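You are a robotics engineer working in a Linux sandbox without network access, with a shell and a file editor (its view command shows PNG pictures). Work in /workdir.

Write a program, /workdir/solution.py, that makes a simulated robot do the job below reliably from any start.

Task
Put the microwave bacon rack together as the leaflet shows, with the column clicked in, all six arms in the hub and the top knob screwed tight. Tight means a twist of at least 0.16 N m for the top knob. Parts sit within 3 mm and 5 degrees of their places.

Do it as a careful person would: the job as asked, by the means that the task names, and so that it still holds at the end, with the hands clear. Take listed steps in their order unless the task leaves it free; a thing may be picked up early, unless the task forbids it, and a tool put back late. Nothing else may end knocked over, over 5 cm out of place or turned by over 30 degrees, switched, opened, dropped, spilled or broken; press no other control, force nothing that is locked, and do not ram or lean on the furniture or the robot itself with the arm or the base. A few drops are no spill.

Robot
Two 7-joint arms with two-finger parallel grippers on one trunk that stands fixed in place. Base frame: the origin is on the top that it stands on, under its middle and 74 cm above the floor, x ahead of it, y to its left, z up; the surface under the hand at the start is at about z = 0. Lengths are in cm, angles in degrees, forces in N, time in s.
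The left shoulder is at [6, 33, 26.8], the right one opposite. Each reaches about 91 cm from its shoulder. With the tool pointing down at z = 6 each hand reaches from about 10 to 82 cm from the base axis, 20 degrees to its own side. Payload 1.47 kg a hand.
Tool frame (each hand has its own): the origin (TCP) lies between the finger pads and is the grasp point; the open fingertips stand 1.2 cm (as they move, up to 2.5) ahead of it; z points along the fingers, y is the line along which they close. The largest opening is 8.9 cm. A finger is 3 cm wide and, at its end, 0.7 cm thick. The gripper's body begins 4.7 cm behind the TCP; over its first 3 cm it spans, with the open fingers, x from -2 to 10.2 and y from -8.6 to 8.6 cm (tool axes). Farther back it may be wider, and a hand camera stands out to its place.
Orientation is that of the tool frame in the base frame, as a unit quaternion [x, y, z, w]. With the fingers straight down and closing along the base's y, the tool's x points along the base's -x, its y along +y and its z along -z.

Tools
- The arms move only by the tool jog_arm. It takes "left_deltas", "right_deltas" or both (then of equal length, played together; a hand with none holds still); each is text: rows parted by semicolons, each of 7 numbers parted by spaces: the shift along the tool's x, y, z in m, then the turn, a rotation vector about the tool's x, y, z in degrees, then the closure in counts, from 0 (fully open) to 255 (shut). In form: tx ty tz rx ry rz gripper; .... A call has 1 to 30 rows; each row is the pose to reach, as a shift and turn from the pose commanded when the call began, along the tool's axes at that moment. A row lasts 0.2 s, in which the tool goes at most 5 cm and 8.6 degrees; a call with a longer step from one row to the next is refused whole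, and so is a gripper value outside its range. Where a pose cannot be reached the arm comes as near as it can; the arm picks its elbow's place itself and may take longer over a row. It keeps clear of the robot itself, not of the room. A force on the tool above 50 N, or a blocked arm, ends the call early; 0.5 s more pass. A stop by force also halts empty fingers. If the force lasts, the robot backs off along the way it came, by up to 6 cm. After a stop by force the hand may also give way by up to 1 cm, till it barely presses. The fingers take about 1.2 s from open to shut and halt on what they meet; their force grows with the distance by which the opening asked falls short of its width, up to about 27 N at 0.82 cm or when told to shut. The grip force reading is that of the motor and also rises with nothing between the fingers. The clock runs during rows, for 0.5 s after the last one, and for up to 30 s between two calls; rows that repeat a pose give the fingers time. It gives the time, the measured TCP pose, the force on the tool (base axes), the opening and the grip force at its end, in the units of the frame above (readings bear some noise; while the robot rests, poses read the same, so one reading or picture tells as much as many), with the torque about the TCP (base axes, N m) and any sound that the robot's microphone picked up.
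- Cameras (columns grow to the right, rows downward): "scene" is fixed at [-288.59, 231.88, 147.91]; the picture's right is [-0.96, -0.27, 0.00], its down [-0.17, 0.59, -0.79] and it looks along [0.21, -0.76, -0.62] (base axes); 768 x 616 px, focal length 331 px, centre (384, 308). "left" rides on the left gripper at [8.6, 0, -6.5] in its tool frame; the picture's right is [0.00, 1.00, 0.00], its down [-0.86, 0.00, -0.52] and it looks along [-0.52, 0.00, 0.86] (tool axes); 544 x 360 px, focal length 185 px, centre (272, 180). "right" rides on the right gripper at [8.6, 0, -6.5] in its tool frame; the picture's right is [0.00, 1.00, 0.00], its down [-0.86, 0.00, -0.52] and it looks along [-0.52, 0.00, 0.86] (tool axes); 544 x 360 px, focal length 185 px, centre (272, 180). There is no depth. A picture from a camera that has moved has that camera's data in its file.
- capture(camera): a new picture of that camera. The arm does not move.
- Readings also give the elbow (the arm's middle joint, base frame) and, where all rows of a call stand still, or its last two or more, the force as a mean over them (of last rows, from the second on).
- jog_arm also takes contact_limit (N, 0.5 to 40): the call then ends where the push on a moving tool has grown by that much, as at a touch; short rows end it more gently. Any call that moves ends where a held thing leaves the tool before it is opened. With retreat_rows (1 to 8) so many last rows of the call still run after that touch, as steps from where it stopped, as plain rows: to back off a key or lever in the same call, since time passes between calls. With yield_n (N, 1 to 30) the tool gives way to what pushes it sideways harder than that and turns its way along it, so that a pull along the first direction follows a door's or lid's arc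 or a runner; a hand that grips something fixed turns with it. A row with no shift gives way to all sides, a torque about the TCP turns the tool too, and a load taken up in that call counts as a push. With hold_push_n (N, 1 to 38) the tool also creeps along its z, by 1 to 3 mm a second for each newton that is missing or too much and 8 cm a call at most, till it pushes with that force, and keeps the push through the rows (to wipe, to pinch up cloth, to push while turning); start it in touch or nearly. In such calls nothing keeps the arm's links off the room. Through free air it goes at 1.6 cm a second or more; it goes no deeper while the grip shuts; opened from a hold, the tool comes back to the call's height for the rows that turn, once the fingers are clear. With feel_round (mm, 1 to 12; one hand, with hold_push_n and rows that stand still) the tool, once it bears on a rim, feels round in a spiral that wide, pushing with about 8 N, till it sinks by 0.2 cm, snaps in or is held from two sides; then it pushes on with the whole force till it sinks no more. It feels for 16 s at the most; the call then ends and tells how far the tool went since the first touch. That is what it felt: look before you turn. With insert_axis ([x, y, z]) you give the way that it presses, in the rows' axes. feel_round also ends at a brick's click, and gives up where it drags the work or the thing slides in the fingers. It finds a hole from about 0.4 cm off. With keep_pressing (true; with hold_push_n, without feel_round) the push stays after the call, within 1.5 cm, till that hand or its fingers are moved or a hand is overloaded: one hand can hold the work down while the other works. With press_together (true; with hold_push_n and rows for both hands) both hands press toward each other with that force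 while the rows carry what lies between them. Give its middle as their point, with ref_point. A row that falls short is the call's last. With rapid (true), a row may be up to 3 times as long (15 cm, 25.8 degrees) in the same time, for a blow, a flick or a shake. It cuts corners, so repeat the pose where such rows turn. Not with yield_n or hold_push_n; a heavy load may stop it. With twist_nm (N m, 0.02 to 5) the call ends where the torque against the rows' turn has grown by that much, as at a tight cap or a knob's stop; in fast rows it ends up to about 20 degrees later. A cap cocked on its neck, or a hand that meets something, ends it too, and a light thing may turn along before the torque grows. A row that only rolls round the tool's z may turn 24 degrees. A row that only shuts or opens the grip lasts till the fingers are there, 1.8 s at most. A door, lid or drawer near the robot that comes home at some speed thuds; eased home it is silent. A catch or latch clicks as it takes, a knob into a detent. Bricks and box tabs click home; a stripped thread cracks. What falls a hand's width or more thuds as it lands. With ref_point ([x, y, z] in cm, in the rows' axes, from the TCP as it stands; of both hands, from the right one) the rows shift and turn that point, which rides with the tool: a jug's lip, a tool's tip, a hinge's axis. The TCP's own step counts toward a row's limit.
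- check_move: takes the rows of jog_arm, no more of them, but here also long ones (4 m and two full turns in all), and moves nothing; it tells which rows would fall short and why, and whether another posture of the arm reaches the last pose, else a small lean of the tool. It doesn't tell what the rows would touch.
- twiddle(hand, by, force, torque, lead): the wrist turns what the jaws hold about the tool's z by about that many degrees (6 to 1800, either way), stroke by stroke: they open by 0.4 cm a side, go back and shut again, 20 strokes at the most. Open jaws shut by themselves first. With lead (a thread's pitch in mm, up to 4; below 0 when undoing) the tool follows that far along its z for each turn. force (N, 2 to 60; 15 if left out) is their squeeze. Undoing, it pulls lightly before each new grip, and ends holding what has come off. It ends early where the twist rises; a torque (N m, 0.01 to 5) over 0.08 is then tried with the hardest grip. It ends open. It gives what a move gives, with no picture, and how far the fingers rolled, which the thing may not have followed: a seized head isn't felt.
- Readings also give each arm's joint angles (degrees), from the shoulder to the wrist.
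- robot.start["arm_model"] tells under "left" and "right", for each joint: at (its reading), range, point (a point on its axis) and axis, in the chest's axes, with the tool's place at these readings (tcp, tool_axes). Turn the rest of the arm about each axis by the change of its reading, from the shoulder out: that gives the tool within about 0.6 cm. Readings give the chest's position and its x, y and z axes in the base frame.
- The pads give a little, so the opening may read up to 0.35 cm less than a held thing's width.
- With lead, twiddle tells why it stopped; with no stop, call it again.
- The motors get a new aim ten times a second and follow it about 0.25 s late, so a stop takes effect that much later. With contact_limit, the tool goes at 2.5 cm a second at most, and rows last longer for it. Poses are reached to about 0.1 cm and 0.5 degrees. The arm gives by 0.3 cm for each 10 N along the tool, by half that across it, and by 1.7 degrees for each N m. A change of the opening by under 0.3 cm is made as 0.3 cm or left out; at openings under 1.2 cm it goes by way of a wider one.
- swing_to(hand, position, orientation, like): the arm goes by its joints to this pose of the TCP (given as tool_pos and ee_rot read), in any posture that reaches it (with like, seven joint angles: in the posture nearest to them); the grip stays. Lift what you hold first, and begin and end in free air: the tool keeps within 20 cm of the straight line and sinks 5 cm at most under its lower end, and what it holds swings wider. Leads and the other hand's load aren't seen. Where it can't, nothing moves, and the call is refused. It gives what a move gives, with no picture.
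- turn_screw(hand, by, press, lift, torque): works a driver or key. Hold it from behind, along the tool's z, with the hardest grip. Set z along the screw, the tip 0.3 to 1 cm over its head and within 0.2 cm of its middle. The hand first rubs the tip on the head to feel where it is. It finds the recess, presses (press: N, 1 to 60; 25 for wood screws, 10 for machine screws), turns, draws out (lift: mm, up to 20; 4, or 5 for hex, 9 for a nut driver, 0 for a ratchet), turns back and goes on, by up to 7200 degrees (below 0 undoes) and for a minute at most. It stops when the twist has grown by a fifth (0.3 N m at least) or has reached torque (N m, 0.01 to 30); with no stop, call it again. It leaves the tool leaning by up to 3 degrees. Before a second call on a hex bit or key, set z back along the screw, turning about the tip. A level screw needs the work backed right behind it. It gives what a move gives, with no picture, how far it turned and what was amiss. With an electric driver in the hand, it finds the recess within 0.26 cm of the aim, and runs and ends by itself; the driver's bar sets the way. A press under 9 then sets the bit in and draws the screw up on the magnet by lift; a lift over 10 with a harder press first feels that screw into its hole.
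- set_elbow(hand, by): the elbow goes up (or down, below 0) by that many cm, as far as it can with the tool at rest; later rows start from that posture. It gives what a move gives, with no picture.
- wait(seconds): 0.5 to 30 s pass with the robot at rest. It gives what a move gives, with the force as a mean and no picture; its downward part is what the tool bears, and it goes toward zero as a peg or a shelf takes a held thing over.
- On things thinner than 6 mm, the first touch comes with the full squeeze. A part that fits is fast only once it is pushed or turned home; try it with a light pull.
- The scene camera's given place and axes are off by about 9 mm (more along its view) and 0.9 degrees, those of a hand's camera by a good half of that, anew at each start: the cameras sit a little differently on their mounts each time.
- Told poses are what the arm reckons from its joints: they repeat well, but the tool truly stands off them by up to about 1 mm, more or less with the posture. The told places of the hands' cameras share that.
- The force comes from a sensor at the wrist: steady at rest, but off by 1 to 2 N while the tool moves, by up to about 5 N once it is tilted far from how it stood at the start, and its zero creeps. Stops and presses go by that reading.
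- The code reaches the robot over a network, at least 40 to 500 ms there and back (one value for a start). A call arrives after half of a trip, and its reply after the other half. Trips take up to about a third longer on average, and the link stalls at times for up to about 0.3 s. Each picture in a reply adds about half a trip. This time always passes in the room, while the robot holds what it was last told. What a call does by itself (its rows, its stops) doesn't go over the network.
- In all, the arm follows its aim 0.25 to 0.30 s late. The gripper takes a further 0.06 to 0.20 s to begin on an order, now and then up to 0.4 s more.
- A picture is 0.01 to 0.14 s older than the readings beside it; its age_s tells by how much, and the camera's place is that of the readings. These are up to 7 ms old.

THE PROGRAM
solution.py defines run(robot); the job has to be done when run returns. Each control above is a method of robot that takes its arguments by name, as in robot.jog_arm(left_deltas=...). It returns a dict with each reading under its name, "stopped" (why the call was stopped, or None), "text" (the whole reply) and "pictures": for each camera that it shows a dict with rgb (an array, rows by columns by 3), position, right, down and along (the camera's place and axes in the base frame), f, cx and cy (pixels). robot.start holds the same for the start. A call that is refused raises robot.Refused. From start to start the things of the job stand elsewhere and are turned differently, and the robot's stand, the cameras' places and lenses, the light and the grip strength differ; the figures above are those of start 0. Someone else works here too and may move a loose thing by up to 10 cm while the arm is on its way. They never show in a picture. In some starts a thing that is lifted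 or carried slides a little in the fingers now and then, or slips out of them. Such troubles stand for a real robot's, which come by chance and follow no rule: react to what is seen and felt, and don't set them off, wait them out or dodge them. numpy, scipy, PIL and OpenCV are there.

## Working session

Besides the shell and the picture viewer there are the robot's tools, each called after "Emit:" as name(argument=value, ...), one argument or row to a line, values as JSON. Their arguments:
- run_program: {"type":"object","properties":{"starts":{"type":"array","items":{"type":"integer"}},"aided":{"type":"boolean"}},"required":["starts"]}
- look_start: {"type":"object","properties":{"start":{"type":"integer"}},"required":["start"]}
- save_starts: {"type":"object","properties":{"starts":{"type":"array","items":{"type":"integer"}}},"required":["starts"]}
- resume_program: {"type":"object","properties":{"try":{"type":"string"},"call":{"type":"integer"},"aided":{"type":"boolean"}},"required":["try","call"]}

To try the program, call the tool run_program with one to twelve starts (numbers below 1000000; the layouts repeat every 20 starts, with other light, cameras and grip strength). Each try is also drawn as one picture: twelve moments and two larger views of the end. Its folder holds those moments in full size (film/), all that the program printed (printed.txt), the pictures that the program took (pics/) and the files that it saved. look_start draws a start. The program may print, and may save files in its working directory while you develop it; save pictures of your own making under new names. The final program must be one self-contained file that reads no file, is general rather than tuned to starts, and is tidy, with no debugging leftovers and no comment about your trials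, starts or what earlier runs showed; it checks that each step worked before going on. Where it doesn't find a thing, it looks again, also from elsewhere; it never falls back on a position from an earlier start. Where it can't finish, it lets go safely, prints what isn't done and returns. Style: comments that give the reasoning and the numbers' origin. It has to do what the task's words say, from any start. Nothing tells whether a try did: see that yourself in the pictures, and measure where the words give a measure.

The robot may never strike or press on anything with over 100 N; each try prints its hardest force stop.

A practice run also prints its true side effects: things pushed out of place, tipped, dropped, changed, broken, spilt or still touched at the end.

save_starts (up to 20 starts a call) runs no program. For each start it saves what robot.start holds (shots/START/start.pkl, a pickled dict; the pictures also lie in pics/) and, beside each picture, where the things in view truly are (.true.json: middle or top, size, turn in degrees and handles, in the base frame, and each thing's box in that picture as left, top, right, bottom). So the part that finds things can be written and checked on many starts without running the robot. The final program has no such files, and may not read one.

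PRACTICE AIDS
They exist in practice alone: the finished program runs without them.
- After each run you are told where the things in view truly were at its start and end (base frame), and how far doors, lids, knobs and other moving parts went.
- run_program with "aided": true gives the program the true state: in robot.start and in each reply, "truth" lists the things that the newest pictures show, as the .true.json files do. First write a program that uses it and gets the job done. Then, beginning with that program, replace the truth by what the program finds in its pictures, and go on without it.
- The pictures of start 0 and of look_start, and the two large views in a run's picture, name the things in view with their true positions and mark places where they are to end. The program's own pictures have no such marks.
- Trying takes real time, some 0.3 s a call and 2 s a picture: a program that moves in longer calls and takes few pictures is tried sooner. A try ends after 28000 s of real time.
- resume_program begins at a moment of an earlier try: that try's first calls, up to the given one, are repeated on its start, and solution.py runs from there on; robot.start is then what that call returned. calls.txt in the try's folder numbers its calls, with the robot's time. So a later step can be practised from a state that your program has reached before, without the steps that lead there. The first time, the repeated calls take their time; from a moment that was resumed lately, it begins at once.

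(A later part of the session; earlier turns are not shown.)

```bash
cd /workdir; cat dev/f_vision.py
```

```text
# ---------------------------------------------------------------- seeing

MOUNT = pose([8.6, 0, -6.5], turn([0, -31.2, 0]) @ turn([0, 0, 90]))  # the hand camera, as the robot's data give it
TINTS = {"wood": (0.21, 0.37), "tray": (-0.19, 0.22), "cream": (0.08, 0.19), "grey": (0, 0.04), "dome": (-0.04, 0.22)}
CELL = 0.25
TABLE = grid(np.arange(4, 62, CELL), np.arange(-48, 76, CELL))  # what the left hand can reach


def colours(rgb):
    """For each colour, how surely (0 to 1) each pixel has it.

    A tint is log red/green and log green/blue, which shadows leave alone. The table's wood and
    the trays' green show the camera's cast. Red lies far from all the others.
    """
    red, green, blue = np.moveaxis(np.log(rgb + 5), 2, 0)
    tint = np.dstack([red - green, green - blue])
    casts = [(tint - TINTS[name])[np.linalg.norm(tint - TINTS[name], axis=2) < 0.14] for name in ("wood", "tray")]
    tint -= np.mean([np.median(cast, 0) for cast in casts if len(cast) > 3000] or [0], 0)
    reds = np.clip((tint[..., 0] - 0.35) / 0.25, 0, 1)
    nearness = np.array([(((tint - known) ** 2).sum(2) + 1e-3) ** -3 for known in TINTS.values()], np.float32)
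    return dict(zip(TINTS, nearness / nearness.sum(0) * (1 - reds)), red=reds)


def fingers(width):
    """Boxes round the fingers and their links; the tips draw back as the hand opens."""
    tip = np.interp(width, [2.6, 4.7, 6.8, 8.9], [2.57, 2.37, 1.97, 1.27])
    return Shape([(rectangle(-1.5, 1.5, *sorted([side * width / 2, side * (width / 2 + thick)])), tip - back, tip - front)
                  for side in (1, -1) for thick, back, front in ((0.9, 2, 0), (1.8, 4, 1), (6, 12, 3.5))], spacing=9)


def sample(image, pixels, kind=cv2.INTER_LINEAR):
    return cv2.remap(image, pixels.astype(np.float32), None, kind)


class View:
    """A picture of the hand camera, with the things known to stand in the way (shape, frame)."""

    def __init__(self, picture, tool, width, mount):
        self.tool, self.camera = tool, tool @ mount
        self.focal, self.centre = picture["f"], np.array([picture["cx"], picture["cy"]]) - 0.5
        self.rgb = cv2.GaussianBlur(np.asarray(picture["rgb"], np.float32), (0, 0), 0.6)
        across, down = (cv2.Sobel(self.rgb, -1, k, 1 - k, scale=1 / 8) for k in (1, 0))
        self.slopes = np.dstack([(across * across).sum(2), (across * down).sum(2), (down * down).sum(2)])
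        self.colours = colours(self.rgb)
        self.blockers = [(fingers(width), tool)]
        self.clear = 1 - self.silhouette(*self.blockers[0])
        self.clear[-25:] = 0  # the gripper's body

    def project(self, points, frame=np.eye(4)):
        seen = apply(inverse(self.camera) @ frame, points)
        return seen[..., :2] / np.maximum(seen[..., 2:], 0.1) * self.focal + self.centre

    def silhouette(self, shape, frame):
        mask = np.zeros(self.rgb.shape[:2], np.float32)
        for corners in shape.corners:
            hull = cv2.convexHull(np.round(16 * self.project(corners, frame)).astype(np.int32))
            cv2.fillConvexPoly(mask, hull, 1, shift=4)
        return mask

    def paint(self, part, frame):
        """Pixels of the part's colour within its outline, and all pixels there."""
        mask = self.silhouette(part.shape, frame) * self.clear
        colour = self.colours[part.colour] + (part.colour == "cream") * self.colours["dome"]  # a tray tints cream
        return np.array([(mask * colour).sum(), mask.sum()])

    def edges(self, shape, frame):
        """The shape's edge points that are in sight, their pixels and the edges' normals there."""
        eye = apply(inverse(frame), self.camera[:3, 3])
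        points, tangents = shape.edges(eye)
        pixels = self.project(points, frame)
        seen = (np.abs(pixels - self.centre) < self.centre - 4).all(1) & ~shape.hides(points, eye, -0.02)
        for blocker, place in self.blockers:
            back = inverse(place) @ frame
            seen &= ~blocker.hides(apply(back, points), apply(back, eye), 0.08)
        along = self.project(points + 0.01 * tangents, frame) - pixels
        along /= np.linalg.norm(along, axis=1)[:, None] + 1e-12
        return points[seen], pixels[seen], along[seen] @ [[0, -1], [1, 0]]

    def match(self, shape, frame, reach):
        """For each edge point, the picture's edge within reach (pixels) and a weight for its contrast."""
        points, pixels, normals = self.edges(shape, frame)
        if not len(points):
            return points, pixels, normals, np.zeros(0)
        image = self.rgb if reach <= 2 else 100 * np.dstack([self.colours["red"]] * 3)  # far off, only red is telling
        offsets = np.arange(-reach - 1, reach + 1.1, 0.5)
        line = pixels[:, None] + normals[:, None] * offsets[:, None]
        beside = normals[:, None] @ [[0, 0.8], [-0.8, 0]]
        profile = sum(sample(image, line + k * beside, cv2.INTER_CUBIC) for k in (-1, 0, 1)) / 3
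        slope = np.linalg.norm(profile[:, 2:] - profile[:, :-2], axis=2)
        before, here, after, offsets = slope[:, :-2], slope[:, 1:-1], slope[:, 2:], offsets[2:-2]
        merit = ((here > before) & (here >= after)) * np.sqrt(here) * np.exp(-0.5 * (offsets / reach) ** 2)
        best = np.arange(len(points)), merit.argmax(1)
        bend = np.minimum(before - 2 * here + after, -1e-6)  # a parabola through three samples gives the peak
        found = offsets[best[1]] + 0.25 * np.clip((before - after) / bend, -1, 1)[best]
        weight = (merit[best] > 0) * np.clip((here[best] - 2) / 10, 0, 1)  # grain makes about 2 grey levels a pixel
        return points, pixels + normals * found[:, None], normals, weight


def spot(views, part, count):
    """The places on the table that best show the part's colour, with none of it around: (frame, score to 1)."""
    offsets = grid(about(12.5, CELL), about(12.5, CELL))
    yaws = np.arange(0, 180, 7.5) if part.half_length else [0]
    scores = np.zeros((len(yaws), *TABLE.shape[:2]))
    for z, *radii in part.bands:
        seen = coloured = 0
        for view in views:
            pixels = view.project(np.dstack([TABLE, np.full(TABLE.shape[:2], z)]))
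            clear = sample(view.clear, pixels)
            seen, coloured = seen + clear, coloured + clear * sample(view.colours[part.colour], pixels)
        for score, yaw in zip(scores, yaws):
            along, beside = np.moveaxis(offsets @ turn(UP * yaw)[:2, :2], 2, 0)
            distance = np.hypot(np.maximum(np.abs(along) - part.half_length, 0), beside)
            for sign, near, far in ((1, *radii[:2]), (-1, *radii[2:])):
                band = ((distance >= near) & (distance <= far)).astype(np.float32)
                band /= band.sum()
                unseen = 0.1 * (sign < 0)  # what is out of sight speaks against the place
                share = (cv2.filter2D(coloured, -1, band) + unseen) / (cv2.filter2D(seen, -1, band) + 0.1)
                score += sign * share / len(part.bands)
    best, spots = scores.max(0), []
    for _ in range(count):
        row, column = np.unravel_index(best.argmax(), best.shape)
        yaw = yaws[scores[:, row, column].argmax()]
        spots.append((upright(yaw, [*TABLE[row, column], part.rest]), best[row, column]))
        best[np.linalg.norm(TABLE - TABLE[row, column], axis=2) < 3] = -1
    return spots


def scan(views, shape, frames, shifts):
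    """Of all frames with all shifts, the one whose outline lies on the most edges."""
    shifts = np.reshape(shifts, (-1, 3))
    scores = np.zeros((len(frames), len(shifts)))
    for score, frame in zip(scores, frames):
        count = 20
        for view in views:
            points, _, normals = view.edges(shape, frame)
            if len(points):
                every = 1 + len(points) * len(shifts) // 500000
                points, (x, y) = points[::every], normals[::every].T
                xx, xy, yy = np.moveaxis(sample(view.slopes, view.project(points + shifts[:, None], frame)), 2, 0)
                across = xx * x * x + 2 * xy * x * y + yy * y * y
                edge = np.sqrt(np.abs(across)) - np.sqrt(np.abs(xx + yy - across))
                score += (edge / (np.abs(edge) + 8)).sum(1)  # levels off, so that glare can't outvote an outline
                count += len(points)
        score /= count
    frame, shift = np.unravel_index(scores.argmax(), scores.shape)
    return frames[frame] @ pose(shifts[shift])


def adjust(sights, spread, start=None, reaches=(2, 1.5, 1.2, 1.2)):
    """Robust least squares: the values for which sights(values), each (view, shape, frame), fit the edges.

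    The spread tells how far from zero each value may plausibly be (0: it is fixed). Also gives,
    for each sight, its fit: the share of its outline that lies on a clear edge.
    """
    spread = np.array(spread, float)
    free = np.flatnonzero(spread)
    values = np.zeros(len(spread)) if start is None else np.array(start, float)
    for reach in reaches:
        matches = [view.match(shape, frame, reach) for view, shape, frame in sights(values)]
        weight = np.concatenate([match[3] for match in matches])

        def misses(trial):
            return np.concatenate([((view.project(points, frame) - pixels) * normals).sum(1) for
                                   (view, _, frame), (points, pixels, normals, _) in zip(sights(trial), matches)])
        miss = misses(values)
        slopes = np.array([misses(values + 0.01 * np.eye(len(values))[k]) - miss for k in free]).T / 0.01
        step = np.zeros(len(free))
        for _ in range(5):
            trust = weight / (1 + ((miss + slopes @ step) / (0.35 * reach)) ** 2)
            step = -np.linalg.solve(slopes.T * trust @ slopes + np.diag(spread[free] ** -2),
                                    slopes.T * trust @ miss + values[free] / spread[free] ** 2)
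        values[free] += step
    agree = np.split(weight * (np.abs(miss + slopes @ step) < 0.7), np.cumsum([len(match[0]) for match in matches])[:-1])
    return values, [points.sum() / max(len(points), 20) for points in agree]


def refine(views, shape, frame, spread, pivot=(0, 0, 0), start=None):
    change, fits = adjust(lambda values: [(view, shape, frame @ nudge(values, pivot)) for view in views], spread, start)
    return frame @ nudge(change, pivot), max(fits)


def measure(views, shape, guess, span, yaws=(0,)):
    """The frame and fit of a thing that stands within the span of the guess, turned by one of the yaws."""
    if span > 0.8:
        guess, span = scan(views, shape, [guess], grid(about(span, 0.15), about(span, 0.15), [0])), 0.3
    frame = scan(views, shape, turned(guess, yaws), grid(about(span, 0.1), about(span, 0.1), [0]))
    return refine(views, shape, frame, (0.3, 0.3, 0, 0, 0, 3 * (len(yaws) > 1)))


def all_yaws(part):
    """The turns to try for a part; an arm's direction is already known from its colour."""
    return about(8, 1) if part is ARM else about(part.period / 2, 1)


def facing(views, guess):
    """An arm seen from above is alike at both ends; the right way round its outline also takes in the peg."""
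    ways = [measure(views, ARM.shape, frame, 0.7, about(6, 3)) for frame in turned(guess, (0, 180))]
    return max(ways, key=lambda way: sum(view.paint(ARM, way[0]) @ [1, -0.5] for view in views))


def find(views, part, count=1):
    """The frames of up to so many such parts, the surest first."""
    found = []
    for frame, score in spot(views, part, count + 2):
        if score > 0.3:
            frame, fit = facing(views, frame) if part is ARM else measure(views, part.shape, frame, 0.8, all_yaws(part)[::3])
            found.append((score * fit, frame))
    frames = []
    for merit, frame in sorted(found, key=lambda entry: -entry[0]):
        if merit > 0.3 and all(apart(frame, other) > 3 for other in frames):
            frames.append(frame)
    return frames[:count]


def in_hand(view, part, grip):
    """The held part's frame in the tool's. From the grip it can slide down and turn between the pads."""
    base, slides = view.tool @ grip, np.arange(-0.3, 1.5, 0.02)
    if part is ARM:
        return inverse(view.tool) @ sagged_arm(view, base, slides)
    yaws = about(12, 1) if part in (GRATE, HUB) else [0]
    change = inverse(base) @ scan([view], part.shape, turned(base, yaws), grid([0], [0], -slides))
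    spread = 0.03, 0.05, 1, 0.3, 0.5, 5 * (len(yaws) > 1)
    frame, _ = refine([view], part.shape, base, spread, part.pinch, [0, 0, change[2, 3], 0, 0, yaw_of(change)])
    return inverse(view.tool) @ frame


def sagged_arm(view, base, slides):
    """The fingers hide an arm's sides, so its slide and tilt are read from what crosses its middle line."""
    tone = np.log(view.rgb + 10)  # it is dark between the fingers: contrast counts, not brightness
    line = cv2.blur(cv2.Sobel(tone.mean(2), -1, 0, 2, ksize=1), (7, 1))
    edge = cv2.blur(np.linalg.norm(cv2.Sobel(tone, -1, 0, 1, ksize=1), axis=2) / 2, (7, 1))
    line, edge = line / (np.abs(line) + 0.1), edge / (edge + 0.1)
    choices = []
    for tilt in np.arange(-4, 14, 0.25):
        frame = base @ nudge([0, 0, 0, 0, tilt, 0], ARM.pinch)
        down = -slides[:, None, None] * frame[2, :3]
        score = (sample(line, view.project(ARM_LINES + down, frame)).sum(1)
                 + 1.5 * sample(edge, view.project(ARM_ENDS + down, frame)).sum(1)
                 - 0.3 * (np.abs(slides) + abs(tilt) / 10))  # in doubt, it has not moved
        choices.append((score.max(), shifted(frame, -UP * slides[score.argmax()])))
    return max(choices, key=lambda choice: choice[0])[1]


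def calibrate(views, dish):
    """The camera's true mount and the dish's frame, for which the dish fits all views; and the worst fit.

    The mount is off by some 5 mm and 0.5 degrees, and the rack's fits leave well under 1 mm.
    """
    def sights(shape):
        return lambda values: [(view, shape, view.camera @ inverse(view.camera @ nudge(values[:6]))
                                @ dish @ upright(values[8], [*values[6:8], 0])) for view in views]
    spread = np.array([0.5, 0.5, 0.5, 0.7, 0.7, 0.7, 1, 1, 0])
    values, _ = adjust(sights(RIM), spread, reaches=(14, 8, 4, 2))
    trials = [adjust(sights(SOCKET), np.eye(9)[8] * 100, [*values[:8], yaw]) for yaw in about(24, 12)]
    values, spread[8] = max(trials, key=lambda trial: sum(trial[1]))[0], 100
    values, fits = adjust(sights(DISH.shape), spread, values)
    return nudge(values[:6]), dish @ upright(values[8], [*values[6:8], 0]), min(fits)
```

```bash
cd /workdir; cat dev/f_arm.py; cat dev/f_log.py
```

```text
# ---------------------------------------------------------------- moving

FULL_OPENING = 8.88
WRIST = 24.7   # from the wrist's middle to the TCP


class Arm:
    """One arm of the robot, with its latest readings."""

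    def __init__(self, robot, side):
        self.robot, self.side = robot, side
        start = robot.start
        model = start["arm_model"][side]
        chest = pose(start["chest position"], np.array(start["chest axes"]).T)
        self.home = np.array(model["at"], float)
        self.limits = np.array(model["range"], float)
        self.pivots = apply(chest, model["point"])
        self.axes = np.array(model["axis"]) @ chest[:3, :3].T
        self.axes /= np.linalg.norm(self.axes, axis=1)[:, None]
        self.home_tool = chest @ pose(model["tcp"], np.array(model["tool_axes"]).T)
        self.closure, self.clicked = 0, False
        self.note(start)

    def note(self, reply):
        def reading(name):
            return np.array(reply[f"{self.side}_{name}"], float)
        self.tool = pose(reading("tool_pos"), Rotation.from_quat(reading("ee_rot")).as_matrix())
        self.force, self.torque = reading("contact_force"), reading("ft_torque")
        self.width, self.stopped = float(reading("width")), reply.get("stopped")
        self.clicked |= any(line.startswith("heard") and ("snap" in line or "click" in line)
                            for line in reply.get("text", "").splitlines())

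    def forward(self, joints):
        """The tool's frame and the joints' pivots and axes at these angles."""
        frame, pivots, axes = np.eye(4), [], []
        for pivot, axis, angle in zip(self.pivots, self.axes, joints - self.home):
            pivots.append(apply(frame, pivot))
            axes.append(frame[:3, :3] @ axis)
            frame = frame @ nudge([0, 0, 0, *axis * angle], pivot)
        return frame @ self.home_tool, np.array(pivots), np.array(axes)

    def bearing(self, place):
        return math.degrees(math.atan2(*(place[:2] - self.pivots[0, :2])[::-1]))

    def reach(self, place):
        return np.linalg.norm(place[:2] - self.pivots[0, :2])

    def easy_heading(self, place):
        """With the camera on the far side, the wrist's roll is in the middle of its range."""
        return self.bearing(place) + 180

    def solve(self, tool, lean):
        """Joint angles for a tool pose, with the elbow so many cm beside the arm's upright plane; or None."""
        bearing = self.bearing(tool[:3, 3] - WRIST * tool[:3, 2])
        beside = turn(UP * bearing)[:, 1]
        joints = np.array([-bearing, -12, 0, 125, 0, 60, wrap(heading_of(tool) - bearing - 180)])
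        for _ in range(80):  # damped Newton steps; 30 cm weigh as much as one radian
            now, pivots, axes = self.forward(joints)
            error = np.r_[(tool - now)[:3, 3] / 30, np.radians(turn_vector(tool[:3, :3] @ now[:3, :3].T)),
                          (lean - (pivots[3] - pivots[0]) @ beside) / 30]
            if np.abs(error).max() < 2e-4:
                if abs(wrap(joints[2])) > 90:  # the same posture, with the upper arm not rolled over
                    joints[:3] = joints[0] + 180, -joints[1], joints[2] + 180
                joints[[0, 2, 6]] = wrap(joints[[0, 2, 6]])
                return joints
            elbow = np.cross(axes, pivots[3] - pivots) @ beside * (np.arange(7) < 3)
            jacobian = np.c_[np.cross(axes, now[:3, 3] - pivots) / 30, axes, elbow / 30].T
            step = np.linalg.solve(jacobian.T @ jacobian + 1e-3 * np.eye(7), jacobian.T @ error)
            joints += np.degrees(step * min(1, 0.3 / np.abs(step).max()))
        return None

    def posture(self, tool):
        """The most upright posture that leaves every joint, above all the wrist's roll, some room; or None."""
        best, most = None, 0
        for lean in (0, 4, -4, 8, -8, 12, -12, 16, -16):
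            joints = self.solve(tool, lean)
            if joints is not None:
                room = np.minimum(joints - self.limits[:, 0], self.limits[:, 1] - joints)
                room = min(room[6] - 8, room.min())
                if room > 8:
                    return joints
                if room > most:
                    best, most = joints, room
        return best

    def swing(self, joints, tool=None):
        tool = self.forward(np.array(joints, float))[0] if tool is None else tool
        self.note(self.robot.swing_to(hand=self.side, position=tool[:3, 3].tolist(),
                                      orientation=Rotation.from_matrix(tool[:3, :3]).as_quat().tolist(),
                                      like=[float(angle) for angle in joints]))

    def send(self, steps, **options):
        """One jog; each step is a shift (cm) and a turn in the tool's axes."""
        rows = "; ".join(" ".join(f"{value:.5f}" for value in (*shift / 100, *spin)) + f" {self.closure}"
                         for shift, spin in steps)
        self.note(self.robot.jog_arm(**{self.side + "_deltas": rows}, **options))

    def move(self, goal, step=4.5, rest=1, **options):
        """Straight to the goal, in rows within the limits of 5 cm and 8.6 degrees, with rows of rest at the end."""
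        for _ in range(5):
            change = inverse(self.tool) @ goal
            shift, angles = change[:3, 3], turn_vector(change[:3, :3])
            count = max(1, math.ceil(np.linalg.norm(shift) / step), math.ceil(np.linalg.norm(angles) / 8))
            parts = [min(1, k / count) for k in range(1, count + rest + 1)]
            self.send([(shift * part, angles * part) for part in parts[:30]], **options)
            if count <= 30 or self.stopped:
                return

    def miss(self, goal):
        return np.linalg.norm((goal - self.tool)[:3, 3])

    def settle(self, goal):
        """One move ends within about 1 mm of its goal; a few more bring that to 0.3 mm."""
        for _ in range(4):
            self.move(goal)
            if self.stopped or self.miss(goal) < 0.03:
                return

    def roll(self, angle, step=23.0, **options):
        count = math.ceil(abs(angle) / step)
        self.send([(np.zeros(3), UP * angle * k / count) for k in range(1, count + 1)], **options)

    def still(self, rows, **options):
        self.send([(np.zeros(3), np.zeros(3))] * rows, **options)

    def press(self, newtons, rows, **options):
        """Pushes straight down, however the tool leans."""
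        self.still(rows, hold_push_n=newtons, insert_axis=(-self.tool[2, :3]).tolist(), **options)

    def unload(self, zero):
        """Takes a push off again (the arm gives 0.3 mm a newton), or the hand would jump as it opens."""
        for _ in range(3):
            push = self.force[2] - zero
            if push < 2.5:
                return
            self.send([(self.tool[2, :3] * 0.03 * push, np.zeros(3))] * 2)

    def open(self, width):
        self.closure = round(255 * (1 - width / FULL_OPENING))
        self.still(1)

    def shut(self):
        self.open(0)




import pickle,builtins,time as _t
np.set_printoptions(precision=2,suppress=True,linewidth=190)
def log(*a):
    with open('log.txt','a') as f: builtins.print(*a,file=f)
def fm(x):
    if isinstance(x,np.ndarray) and x.shape==(4,4): return '<%.2f %.2f %.2f y%.1f t%.1f>'%(*x[:3,3],yaw_of(x) if x[2,2]>0 else heading_of(x),np.degrees(np.arccos(min(1,abs(x[2,2])))))
    if isinstance(x,Part): return x.name
    if isinstance(x,(View,Shape,Group,Job,Arm)): return ''
    if isinstance(x,np.ndarray) and x.size>9: return '..'
    if isinstance(x,(list,tuple)): return '('+' '.join(filter(None,map(fm,x[:7])))+')'
    if isinstance(x,(float,np.floating)): return '%.2f'%x
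    return str(x)
DEPTH=[0];SHOT=[0];J=[None]
def trace(owner,name,after=None,head=False):
    fn=getattr(owner,name) if owner else globals()[name]
    def w(*a,**k):
        if head: log(' '*DEPTH[0]+'>'+name,fm(a))
        DEPTH[0]+=1
        try: r=fn(*a,**k)
        except Exception as e:
            DEPTH[0]-=1;log(' '*DEPTH[0]+'!'+name,repr(e));raise
        DEPTH[0]-=1
        if not head: log(' '*DEPTH[0]+name,fm(a),k or '','->',fm(r),after(a[0]) if after else '')
        return r
    setattr(owner,name,w) if owner else globals().__setitem__(name,w)
def st(a):
    a=getattr(a,'arm',a);return '%s F%s T%.2f w%.2f %s'%(fm(a.tool),a.force.round(1),a.torque[2],a.width,'STOP' if a.stopped else '')
_look=Job.look
def look(self):
    r=self.robot.capture(camera='left');c=dict(r['pictures']['left']);c['rgb']=np.array(c['rgb']);import inspect
    name=inspect.stack()[1].function;c.update(name=name,tool=self.arm.tool.copy(),width=self.arm.width,truth=r.get('truth'),mount=self.mount,rack=self.rack,twist=self.twist,grip=self.grip,held=self.held and self.held.name)
    pickle.dump(c,open('%03d_%s.pkl'%(SHOT[0],name),'wb'));log(' '*DEPTH[0]+'pic %d'%SHOT[0]);SHOT[0]+=1
    return View(c,self.arm.tool,self.arm.width,self.mount)
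Job.look=look
_note=Arm.note
def note(self,reply):
    _note(self,reply)
    for l in reply.get('text','').splitlines():
        if l.startswith('heard') or (l.startswith('stopped') and 'as much as was asked' not in l and 'torque grew' not in l) or 'first touch' in l: log('   TEXT',l[:200])
Arm.note=note
for n in('fit','centre_hub','tighten','search','find_rack_again','turn_hub','withdraw'): trace(Job,n,head=True)
for n in('take','square_up','lower','stroke','line_up'): trace(Job,n,st)
for n in('inspect','sight_knob'): trace(Job,n,lambda j:'twist %.1f'%j.twist)
trace(Arm,'press',st)
for n in('in_hand','calibrate','find'): trace(None,n)
_measure=measure
def measure(views,shape,guess,span,yaws=(0,)):
    r=_measure(views,shape,guess,span,yaws)
    if len(views)==1: log(' '*DEPTH[0]+'measure',fm(r[0]),'moved %.2f %.1f fit %.2f'%(apart(r[0],guess),yaw_of(inverse(guess)@r[0]),r[1]))
    return r
```

```bash
cd /workdir; cat dev/f_job.py
```

```text
# ---------------------------------------------------------------- the job

HIGH = 28      # TCP height for crossing the table: what hangs in the hand then clears the column's tip (20.8)
TOUCH = 4      # N; twice what the wrist's sensor is off while it moves
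SLIDE = 0.8    # a part that stops less than this over its seat has only slid in the fingers; every rim lies higher
SURE = 0.35    # a fit under this is what chance edges give
TIGHT = 0.27   # N m: the 0.16 asked for, the thread's friction (0.03) and a margin for the sensor
# Places (x, y, heading) from which the camera, 30 cm up, takes in the table; then others, from other sides.
LOOKOUTS = (((33, 20, 180), (30, 42, 180), (28, -8, 200)),
            ((40, 48, 200), (40, 15, 160), (36, -14, 160), (28, 55, 250), (22, -16, 120)))


class Job:
    def __init__(self, robot):
        self.robot, self.arm, self.mount = robot, Arm(robot, "left"), MOUNT
        self.waiting = {}                      # part: frames at which such parts were last seen
        self.rack = None                       # the dish's frame
        self.placed = [(DISH, pose())]         # what the rack holds, with the frames in it
        self.twist = 0.0                       # the hub's turn on the column, where it has 6 degrees of play each way
        self.held = self.grip = self.taken_at = None

    # -- getting about

    def check_grip(self):
        if self.held and self.arm.width < self.held.width - 0.5:
            part, self.held = self.held, None
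            raise Lost(f"the {part.name} has left the fingers")

    def go(self, goal, **options):
        self.arm.move(goal, **options)
        if self.arm.stopped:
            self.arm.still(3)  # if a part has dropped out, the fingers need a moment to show it
        self.check_grip()
        if self.arm.miss(goal) > 1:
            raise Trouble(f"the hand stopped {self.arm.miss(goal):.1f} cm short of {goal[:3, 3].round(1)}")

    def rise(self):
        """Up to the crossing height. Beyond 64 cm the arm reaches that high only by drawing in."""
        arm = self.arm
        if arm.tool[2, 3] < HIGH - 1:
            beyond = max(0, arm.reach(arm.tool[:3, 3]) - 64)
            if beyond and arm.tool[2, 3] < 11:
                self.go(at_height(arm.tool, 11))
            self.go(shifted(at_height(arm.tool, HIGH), -beyond * turn(UP * arm.bearing(arm.tool[:3, 3]))[:, 0]))

    def travel(self, goal):
        """Swings over to the goal, or as near as the arm reaches, in a posture with room to work in."""
        arm = self.arm
        self.rise()
        for short in range(0, 16, 2):
            near = shifted(goal, -short * turn(UP * arm.bearing(goal[:3, 3]))[:, 0])
            joints = arm.posture(near)
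            if joints is not None:
                arm.swing(joints, near)
                return self.go(near)
        raise Trouble(f"the arm does not reach {goal[:3, 3].round(1)}")

    def look(self):
        picture = self.robot.capture(camera="left")["pictures"]["left"]
        return View(picture, self.arm.tool, self.arm.width, self.mount)

    def survey(self, lookouts):
        views = []
        for x, y, heading in lookouts:
            self.travel(hand_down([x, y, HIGH + 2 + (self.held is COLUMN) * 8], heading))
            views.append(self.look())
        return views

    def search(self, part, count=1):
        for lookouts in 2 * LOOKOUTS:
            frames = find(self.survey(lookouts), part, count)
            if frames:
                return frames
        raise Trouble(f"no {part.name} is to be seen standing on the table")

    # -- the rack

    def members(self, wanted):
        return [(part.shape, upright(self.twist * (part in (HUB, ARM))) @ frame)
                for part, frame in self.placed if wanted(part.name)]

    def sight_rack(self, view, names, span):
        """Measures the rack by the parts named, with the others in the way; tells whether they were there."""
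        known = view.blockers
        view.blockers = known + [(shape, self.rack @ frame) for shape, frame in self.members(lambda name: name not in names)]
        by_hub = names == ARM.meets
        frame, fit = measure([view], Group(self.members(lambda name: name in names)), self.rack, span,
                             about(8, 1) if by_hub else [0])
        view.blockers = known
        if fit < SURE or apart(frame, self.rack) > 1:
            return False
        self.twist += by_hub * yaw_of(inverse(self.rack) @ frame)
        self.rack = upright(yaw_of(self.rack), frame[:3, 3])
        return True

    def find_rack_again(self):
        """The rack has been moved: its colour gives the place, all that it holds gives the turn."""
        place = self.search(DISH)[0][:3, 3]
        self.travel(hand_down(place + UP * self.arm.tool[2, 3], self.arm.easy_heading(place)))
        view = self.look()
        dish, _ = measure([view], RIM, upright(yaw_of(self.rack), place), 0.8)
        yaws = about(180 if any(part is ARM for part, _ in self.placed) else 30, 1.5)
        self.rack, _ = measure([view], Group(self.members(lambda name: True)), dish, 0.1, yaws)

    def seat(self, part, pocket=0):
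        return self.rack @ upright(60 * pocket + self.twist * (part is ARM)) @ pose(part.seat)

    # -- the steps

    def prepare(self):
        """Clears the right arm away, finds the parts and learns how the camera sits."""
        right = Arm(self.robot, "right")
        right.swing([12, -10, 0, 110, 0, 60, -90])  # up over its own side first, then out
        right.swing([30, -10, 0, 40, 0, 60, -90])
        if right.stopped:
            raise Trouble("the right arm could not be moved out of the way")
        for lookouts in 2 * LOOKOUTS:
            views = self.survey(lookouts)
            for dish in find(views, DISH):
                close = self.circle(dish[:3, 3])
                in_sight = [view for view in views if len(view.edges(RIM, dish)[0]) > 60]
                change, self.rack, fit = calibrate(close + in_sight, dish)
                if fit > SURE:  # else it has been moved between two pictures
                    self.mount = MOUNT @ change
                    for view in views:
                        view.camera = view.tool @ self.mount
                    self.waiting = {part: find(views, part, 6 if part is ARM else 1)
                                    for part in (GRATE, COLUMN, HUB, ARM, SHIELD, KNOB)}
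                    return
        raise Trouble("the dish is not to be seen")

    def circle(self, place):
        """Pictures of the dish from all sides and from two heights, which tell the mount's shift from its tilt."""
        views = []
        for z, side in ((HIGH, -90), (HIGH, 90), (16, 120), (16, 0), (16, -120)):
            goal = hand_down(place + UP * z, self.arm.easy_heading(place) + side)
            (self.travel if z == HIGH else self.go)(goal)
            views.append(self.look())
        return views

    def grasp(self, part, frame):
        """The tool's frame for taking a part."""
        arm, place = self.arm, apply(frame, part.pinch)
        heading = arm.easy_heading(place)
        if part is ARM:
            heading = yaw_of(frame)  # the camera then looks at the peg
        if part is COLUMN:
            heading += wrap(yaw_of(frame) + 30 - heading, 60)  # the pads on two flats
        # Low down, the elbow can't fold enough to bring the wrist within 23.5 cm of the shoulder: the hand leans.
        # The grate is also set down low, so it needs the lean there too.
        reach = min(arm.reach(place), arm.reach(self.rack[:3, 3]) if part is GRATE else math.inf)
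        lean = max(0, 23.5 - reach) / WRIST * (place[2] < 8)
        tool = hand_down(place + UP * 1.5 * lean, heading, math.degrees(math.asin(lean)))  # a tip's corner dips by 1.5
        return shifted(tool, -PINCH * tool[:3, 2])

    def sight(self, part, frame):
        view = self.look()
        frame, fit = measure([view], part.shape, frame, 3, all_yaws(part))
        coloured, area = view.paint(part, frame)
        if fit < SURE or coloured < 0.35 * area:
            raise Lost(f"the {part.name} is no longer at {frame[:2, 3].round(1)}")
        return frame

    def take(self, part, frame):
        """Closes in on a part, looking again at each stage, and grips it."""
        arm = self.arm
        self.travel(at_height(self.grasp(part, frame), max(HIGH, frame[2, 3] + 12)))
        arm.open(part.opening)
        for _ in range(4):
            seen = self.sight(part, frame)
            goal, moved, frame = self.grasp(part, seen), apart(seen, frame), seen
            if arm.tool[2, 3] < goal[2, 3] + 9 and moved < 0.5:
                break
            self.go(shifted(goal, UP * (8 if part is COLUMN else 5)))  # the tips just over the part
        self.go(shifted(goal, UP * 0.3), contact_limit=2 * TOUCH, rest=0)
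        arm.settle(goal)
        arm.shut()
        if part is COLUMN:
            frame = self.square_up(frame)
        if abs(arm.width - part.width) > 0.4:
            arm.open(part.opening)
            raise Lost(f"the fingers did not close on the {part.name}")
        # The pads have centred the part and turned its flats to them; it still stands at its known height.
        if part in (ARM, COLUMN):
            frame = frame @ upright(wrap(heading_of(arm.tool) + 30 * (part is COLUMN) - yaw_of(frame), 60))
        frame, _ = measure([self.look()], part.shape, frame, 0.3, about(5, 1) if part in (GRATE, HUB) else [0])
        self.held, self.grip, self.taken_at = part, inverse(arm.tool) @ frame, arm.tool

    def square_up(self, frame):
        """The column's hexagon is too faint to give its turn well; held on its corners, it reads too wide."""
        arm, way = self.arm, 1
        for _ in range(4):
            before = arm.width
            if not COLUMN.width + 0.05 < before < 1.8:
                break
            arm.open(2.4)
            off = 30 - math.degrees(math.acos(min(1, before / (COLUMN.width / math.cos(math.pi / 6)))))
            arm.roll(way * min(off, 15), 5)
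            arm.shut()
            way *= -1 if arm.width > before - 0.02 else 1
        return frame

    def aim(self, part, pocket, held):
        """The tool's frame with the held part in its seat; of the part's like turns, the easiest for the wrist."""
        seat = self.seat(part, pocket)
        if part is not ARM:
            wanted = wrap(self.arm.easy_heading(seat[:3, 3]) - heading_of(seat @ inverse(held)))
            seat = seat @ upright(wanted - (wrap(wanted, part.period) if part.period else 0))
        return seat @ inverse(held)

    def look_past(self, part, span):
        """One picture of both the held part and the rack: the part's frame in the tool's, or None if the rack has gone."""
        view = self.look()
        held = in_hand(view, part, self.grip)
        view.blockers.append((part.shape, view.tool @ held))
        return held if self.sight_rack(view, part.meets, span) else None

    def line_up(self, part, pocket):
        """Brings the held part just over its seat and gives the tool's frame for it seated."""
        for _ in range(3):
            goal = self.aim(part, pocket, self.grip)
            self.travel(at_height(goal, max(HIGH, goal[2, 3] + part.lead + 3)))
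            held = self.look_past(part, 3)
            if held is not None:
                self.go(shifted(self.aim(part, pocket, held), UP * (part.lead + 1.2)))
                held = self.look_past(part, 0.4)
            if held is not None:
                goal = self.aim(part, pocket, held)
                self.arm.settle(shifted(goal, UP * (part.lead + 0.3)))
                return goal
            self.find_rack_again()
        raise Trouble("the rack is not to be made out")

    def lower(self, goal):
        """Straight down at 1 cm a second; gives the height left. A touch at a chamfer is let through."""
        arm = self.arm
        for _ in range(8):
            before = arm.tool[2, 3]
            arm.move(at_height(arm.tool, goal[2, 3] - 0.4), step=0.2, rest=0, contact_limit=TOUCH)
            self.check_grip()
            if arm.tool[2, 3] < goal[2, 3] + 0.15 or arm.tool[2, 3] > before - 0.08:
                break
        return arm.tool[2, 3] - goal[2, 3]

    def insert(self, part, pocket):
        arm = self.arm
        for attempt in range(5):
            goal = self.line_up(part, pocket)
            zero, arm.clicked = arm.force[2], False
            left = self.lower(goal)
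            if left > 0.35:
                arm.press(1.5 * TOUCH, 5)
            if attempt and arm.tool[2, 3] - goal[2, 3] > SLIDE:  # a second look did not help either
                arm.press(2 * TOUCH, 5, feel_round=3)
                arm.unload(zero)
                self.lower(goal)
            self.check_grip()
            home = arm.tool[2, 3] - goal[2, 3] < SLIDE
            if home and part is COLUMN:
                for newtons in (24, 30, 36):  # push fits take up to 30 N
                    if not arm.clicked:
                        arm.press(newtons, 8)
                home = arm.clicked
            arm.unload(zero)
            if home:
                return
            self.go(at_height(arm.tool, goal[2, 3] + part.lead + 1.2))
        raise Trouble(f"the {part.name} does not go home")

    def release(self):
        part, self.held = self.held, None
        self.arm.open(part.opening)
        self.go(shifted(self.arm.tool, UP * 6))

    def inspect(self, part, pocket):
        """Where the part just let go stands, on the line over its seat."""
        view = self.look()
        if not self.sight_rack(view, ("dish",) if part is not ARM else part.meets, 0.6):
            self.sight_rack(view, part.meets, 0.6)
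        view.blockers += [(shape, self.rack @ frame) for shape, frame in self.members(lambda name: name == "column")]
        seat = self.seat(part, pocket) @ (DROOP if part is ARM else pose())
        yaws = about(8, 1) if part in (GRATE, HUB) else [0]
        frame = scan([view], part.shape, turned(seat, yaws), grid([0], [0], np.arange(-0.4, part.lead + 0.3, 0.05)))
        frame, fit = refine([view], part.shape, frame, (0.1, 0.1, 0.4, 0, 0, 3 * (len(yaws) > 1)))
        coloured, area = view.paint(part, frame)
        if fit < SURE or coloured < 0.25 * area:
            raise Lost(f"the {part.name} is not in its place")
        return frame, frame[2, 3] - seat[2, 3]

    def fit(self, part, pocket=0):
        """Fetches a part and seats it; one that has got away is looked for, one that sits high is seated anew."""
        frame, trouble = self.waiting[part].pop(0) if self.waiting[part] else None, None
        for _ in range(4):
            try:
                if frame is None:
                    frame, *self.waiting[part] = self.search(part, 6 if part is ARM else 1)
                self.take(part, frame)
                self.insert(part, pocket)
                self.release()
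                frame, height = self.inspect(part, pocket)
            except Lost as lost:
                frame, trouble = None, lost
                continue
            if height < 0.3:
                in_rack = inverse(self.rack) @ frame
                if part is HUB:
                    self.twist = wrap(yaw_of(in_rack), 60)
                nominal = upright(60 * pocket) @ pose(part.seat) @ (DROOP if part is ARM else pose())
                self.placed.append((part, in_rack if part is GRATE else nominal))
                return
            trouble = Trouble(f"the {part.name} stays {height:.1f} cm over its seat")
        raise trouble

    def centre_hub(self):
        """Putting the arms in turns the hub within its play; 3.5 degrees would shift an arm's middle by 3 mm."""
        arm, grate = self.arm, dict(self.placed)[GRATE]
        for _ in range(4):
            place = self.rack[:3, 3]
            self.travel(hand_down(place + UP * HIGH, arm.easy_heading(place)))
            view = self.look()
            if not self.sight_rack(view, ARM.meets, 3):
                self.find_rack_again()
                continue
            for part, frame in self.placed:
                if part is ARM:
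                    coloured, area = view.paint(ARM, self.rack @ upright(self.twist) @ frame)
                    if coloured < 0.4 * area:
                        raise Trouble("an arm has come out of the hub")
            # The dish may have turned a little too; the grate's spokes show that.
            view.blockers += [(shape, self.rack @ frame) for shape, frame in self.members(lambda name: name != "grate")]
            seen, _ = measure([view], GRATE.shape, self.rack @ grate, 0.3, about(10, 1))
            slip = yaw_of(inverse(self.rack @ grate) @ seen)
            self.rack, self.twist = self.rack @ upright(slip), self.twist - slip
            if abs(self.twist) < 1.5:
                return
            pocket = round(wrap(arm.easy_heading(place) - yaw_of(self.rack)) / 60)
            self.turn_hub(self.seat(ARM, pocket) @ DROOP)
        raise Trouble(f"the hub stays turned by {self.twist:.0f} degrees")

    def turn_hub(self, handle):
        arm, goal = self.arm, self.grasp(ARM, handle)
        self.go(shifted(goal, UP * 6))
        arm.open(ARM.opening)
        self.go(shifted(goal, UP * 0.3), contact_limit=2 * TOUCH, rest=0)
        arm.settle(goal)
        arm.shut()
        arm.settle(self.rack @ upright(-self.twist) @ inverse(self.rack) @ arm.tool)
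        arm.open(ARM.opening)
        self.twist = 0.0

    def sight_knob(self):
        place = self.rack[:3, 3]
        self.travel(hand_down(place + UP * 30, self.arm.easy_heading(place)))
        view = self.look()
        if not self.sight_rack(view, KNOB.meets, 3):
            self.find_rack_again()
            return None
        frame = scan([view], KNOB.shape, [self.seat(KNOB)], grid([0], [0], np.arange(-1.2, 0.6, 0.05)))
        frame, fit = refine([view], KNOB.shape, frame, (0.05, 0.05, 0.4, 0, 0, 0))
        if fit < SURE:
            raise Trouble("the knob has come off the column")
        return frame

    def stroke(self, z, sense, step):
        """Grips the knob at this height and turns it by 300 degrees or till it resists; tells whether it is tight.

        The push of 12 N keeps the dish from turning along and lets the hand follow the thread.
        """
        arm, place = self.arm, self.rack[:3, 3]
        start = hand_down(place + UP * z, arm.easy_heading(place) + 150 * sense)
        for part_way in (0, 150 * sense):  # by way of the middle, as the wrist can't go round the back
            self.go(hand_down(place + UP * max(z, min(arm.tool[2, 3], z + 6)), arm.easy_heading(place) + part_way), rest=0)
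        arm.settle(start)
        zero = arm.force[2]
        arm.shut()
        if abs(arm.width - KNOB.width) > 0.4:
            arm.open(KNOB.opening)
            raise Trouble("the fingers did not close on the knob")
        arm.still(3, hold_push_n=12)
        idle = arm.torque[2]
        arm.roll(300 * sense, step, hold_push_n=12, **({"twist_nm": 0.12} if sense > 0 else {}))
        if arm.stopped and sense > 0:
            for _ in range(20):  # it stiffens by about 0.05 N m in each of these steps
                if arm.torque[2] - idle > TIGHT:
                    break
                arm.roll(4, 2, hold_push_n=12)
        tight = arm.torque[2] - idle > TIGHT
        arm.unload(zero)
        arm.open(KNOB.opening)
        return tight

    def tighten(self):
        grip_height = KNOB.pinch[2] + PINCH + 0.05
        for _ in range(4):
            knob = self.sight_knob()
            if knob is None:
                continue
            z = min(knob[2, 3], KNOB.seat[2]) + grip_height
            bottom = KNOB.seat[2] - THREAD + grip_height
            for _ in range(10):
                near_end = z < bottom + 0.25  # slower then, as the stop comes 0.25 s late
                tight = self.stroke(z, 1, 12 if near_end else 23)
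                if tight:
                    break
                z = max(bottom, z - LEAD * 300 / 360)
            knob = self.sight_knob()
            if tight and knob is not None:
                if knob[2, 3] < KNOB.seat[2] - THREAD + 0.35:
                    return
                for _ in range(2):  # tight but high: it has run on askew, so it is undone and started anew
                    self.stroke(z, -1, 12)
        raise Trouble("the knob does not come tight on the shield")

    def withdraw(self):
        """Leaves nothing in the hand and the hand clear; a part still held goes back to where it was taken."""
        if self.held:
            self.travel(at_height(self.taken_at, HIGH))
            self.go(shifted(self.taken_at, UP * 4))
            self.lower(self.taken_at)
            self.release()
        self.rise()


def run(robot):
    job = Job(robot)
    steps = [("finding the parts", job.prepare)]
    steps += [(f"the {part.name}", partial(job.fit, part)) for part in (GRATE, COLUMN, HUB)]
    # Opposite pockets follow each other, as the loose hub would tip under arms on one side.
    steps += [(f"arm {k + 1}", partial(job.fit, ARM, pocket)) for k, pocket in enumerate((0, 3, 1, 4, 2, 5))]
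    steps += [("centring the hub", job.centre_hub)]
    steps += [(f"the {part.name}", partial(job.fit, part)) for part in (SHIELD, KNOB)]
    steps += [("tightening the knob", job.tighten)]
    try:
        while steps:
            steps[0][1]()
            steps.pop(0)
        print("The rack is together and the knob is tight.")
    except (Trouble, robot.Refused) as trouble:
        print(f"Stopped: {trouble}. Not done: {', '.join(name for name, _ in steps)}.")
    try:
        job.withdraw()
    except (Trouble, robot.Refused) as trouble:
        print(f"The hand could not be taken clear: {trouble}.")
```

Emit:
run_program(
  starts=[0],
  aided=true,
)

```text
start 0: the program ran to its end; ended at 700 s after 437 calls; force stops 0; side effects: none; picture: runs/021_start0/film.png
truly, at the start (base frame, cm): drip dish middle [32.9, 23.5, 1.5], turned 82.0 degrees; round grate middle [34.9, 57.1, 1.6], turned -88.0 degrees; rack hub middle [29.8, 42.9, 2.2], turned -88.0 degrees; rack arm middle [44.2, -19.0, 2.1], turned -89.0 degrees; rack arm middle [40.2, -19.0, 2.1], turned -89.0 degrees; rack arm middle [36.2, -19.1, 2.1], turned -89.0 degrees; rack arm middle [32.2, -19.1, 2.1], turned -89.0 degrees; rack arm middle [28.2, -19.2, 2.1], turned -89.0 degrees; rack arm middle [24.2, -19.2, 2.1], turned -89.0 degrees; splatter shield middle [34.1, -4.8, 2.5], turned -89.0 degrees; rack column middle [40.3, 42.5, 10.4], turned -88.0 degrees; bacon rack leaflet middle [58.5, 29.1, 13.3], turned -83.0 degrees; second bacon rack tray middle [34.1, -9.4, 1.0], turned -89.0 degrees; first bacon rack tray middle [31.5, 51.8, 1.3], turned -88.0 degrees
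truly, at the end (base frame, cm): drip dish middle [33.0, 23.5, 1.5], turned 82.0 degrees; round grate middle [33.1, 23.5, 2.0], turned -158.0 degrees; rack hub middle [33.0, 23.5, 15.8], turned -157.0 degrees; rack arm middle [33.6, 28.4, 16.0], turned 83.0 degrees; rack arm middle [28.4, 21.6, 16.0], turned -157.0 degrees; rack arm middle [37.5, 25.5, 16.0], turned 23.0 degrees; rack arm middle [36.9, 20.5, 16.0], turned -37.0 degrees; rack arm middle [32.4, 18.6, 16.0], turned -97.0 degrees; rack arm middle [29.1, 26.5, 16.0], turned 143.0 degrees; splatter shield middle [32.9, 23.5, 17.6], turned -56.0 degrees; rack column middle [33.0, 23.5, 10.8], turned -98.0 degrees; top knob middle [33.0, 23.5, 21.1], turned -179.0 degrees; bacon rack leaflet middle [58.5, 29.1, 13.3], turned -83.0 degrees; first bacon rack tray middle [31.4, 51.7, 1.3], turned -88.0 degrees; second bacon rack tray middle [34.1, -9.4, 1.0], turned -89.0 degrees
The rack is together and the knob is tight.
```

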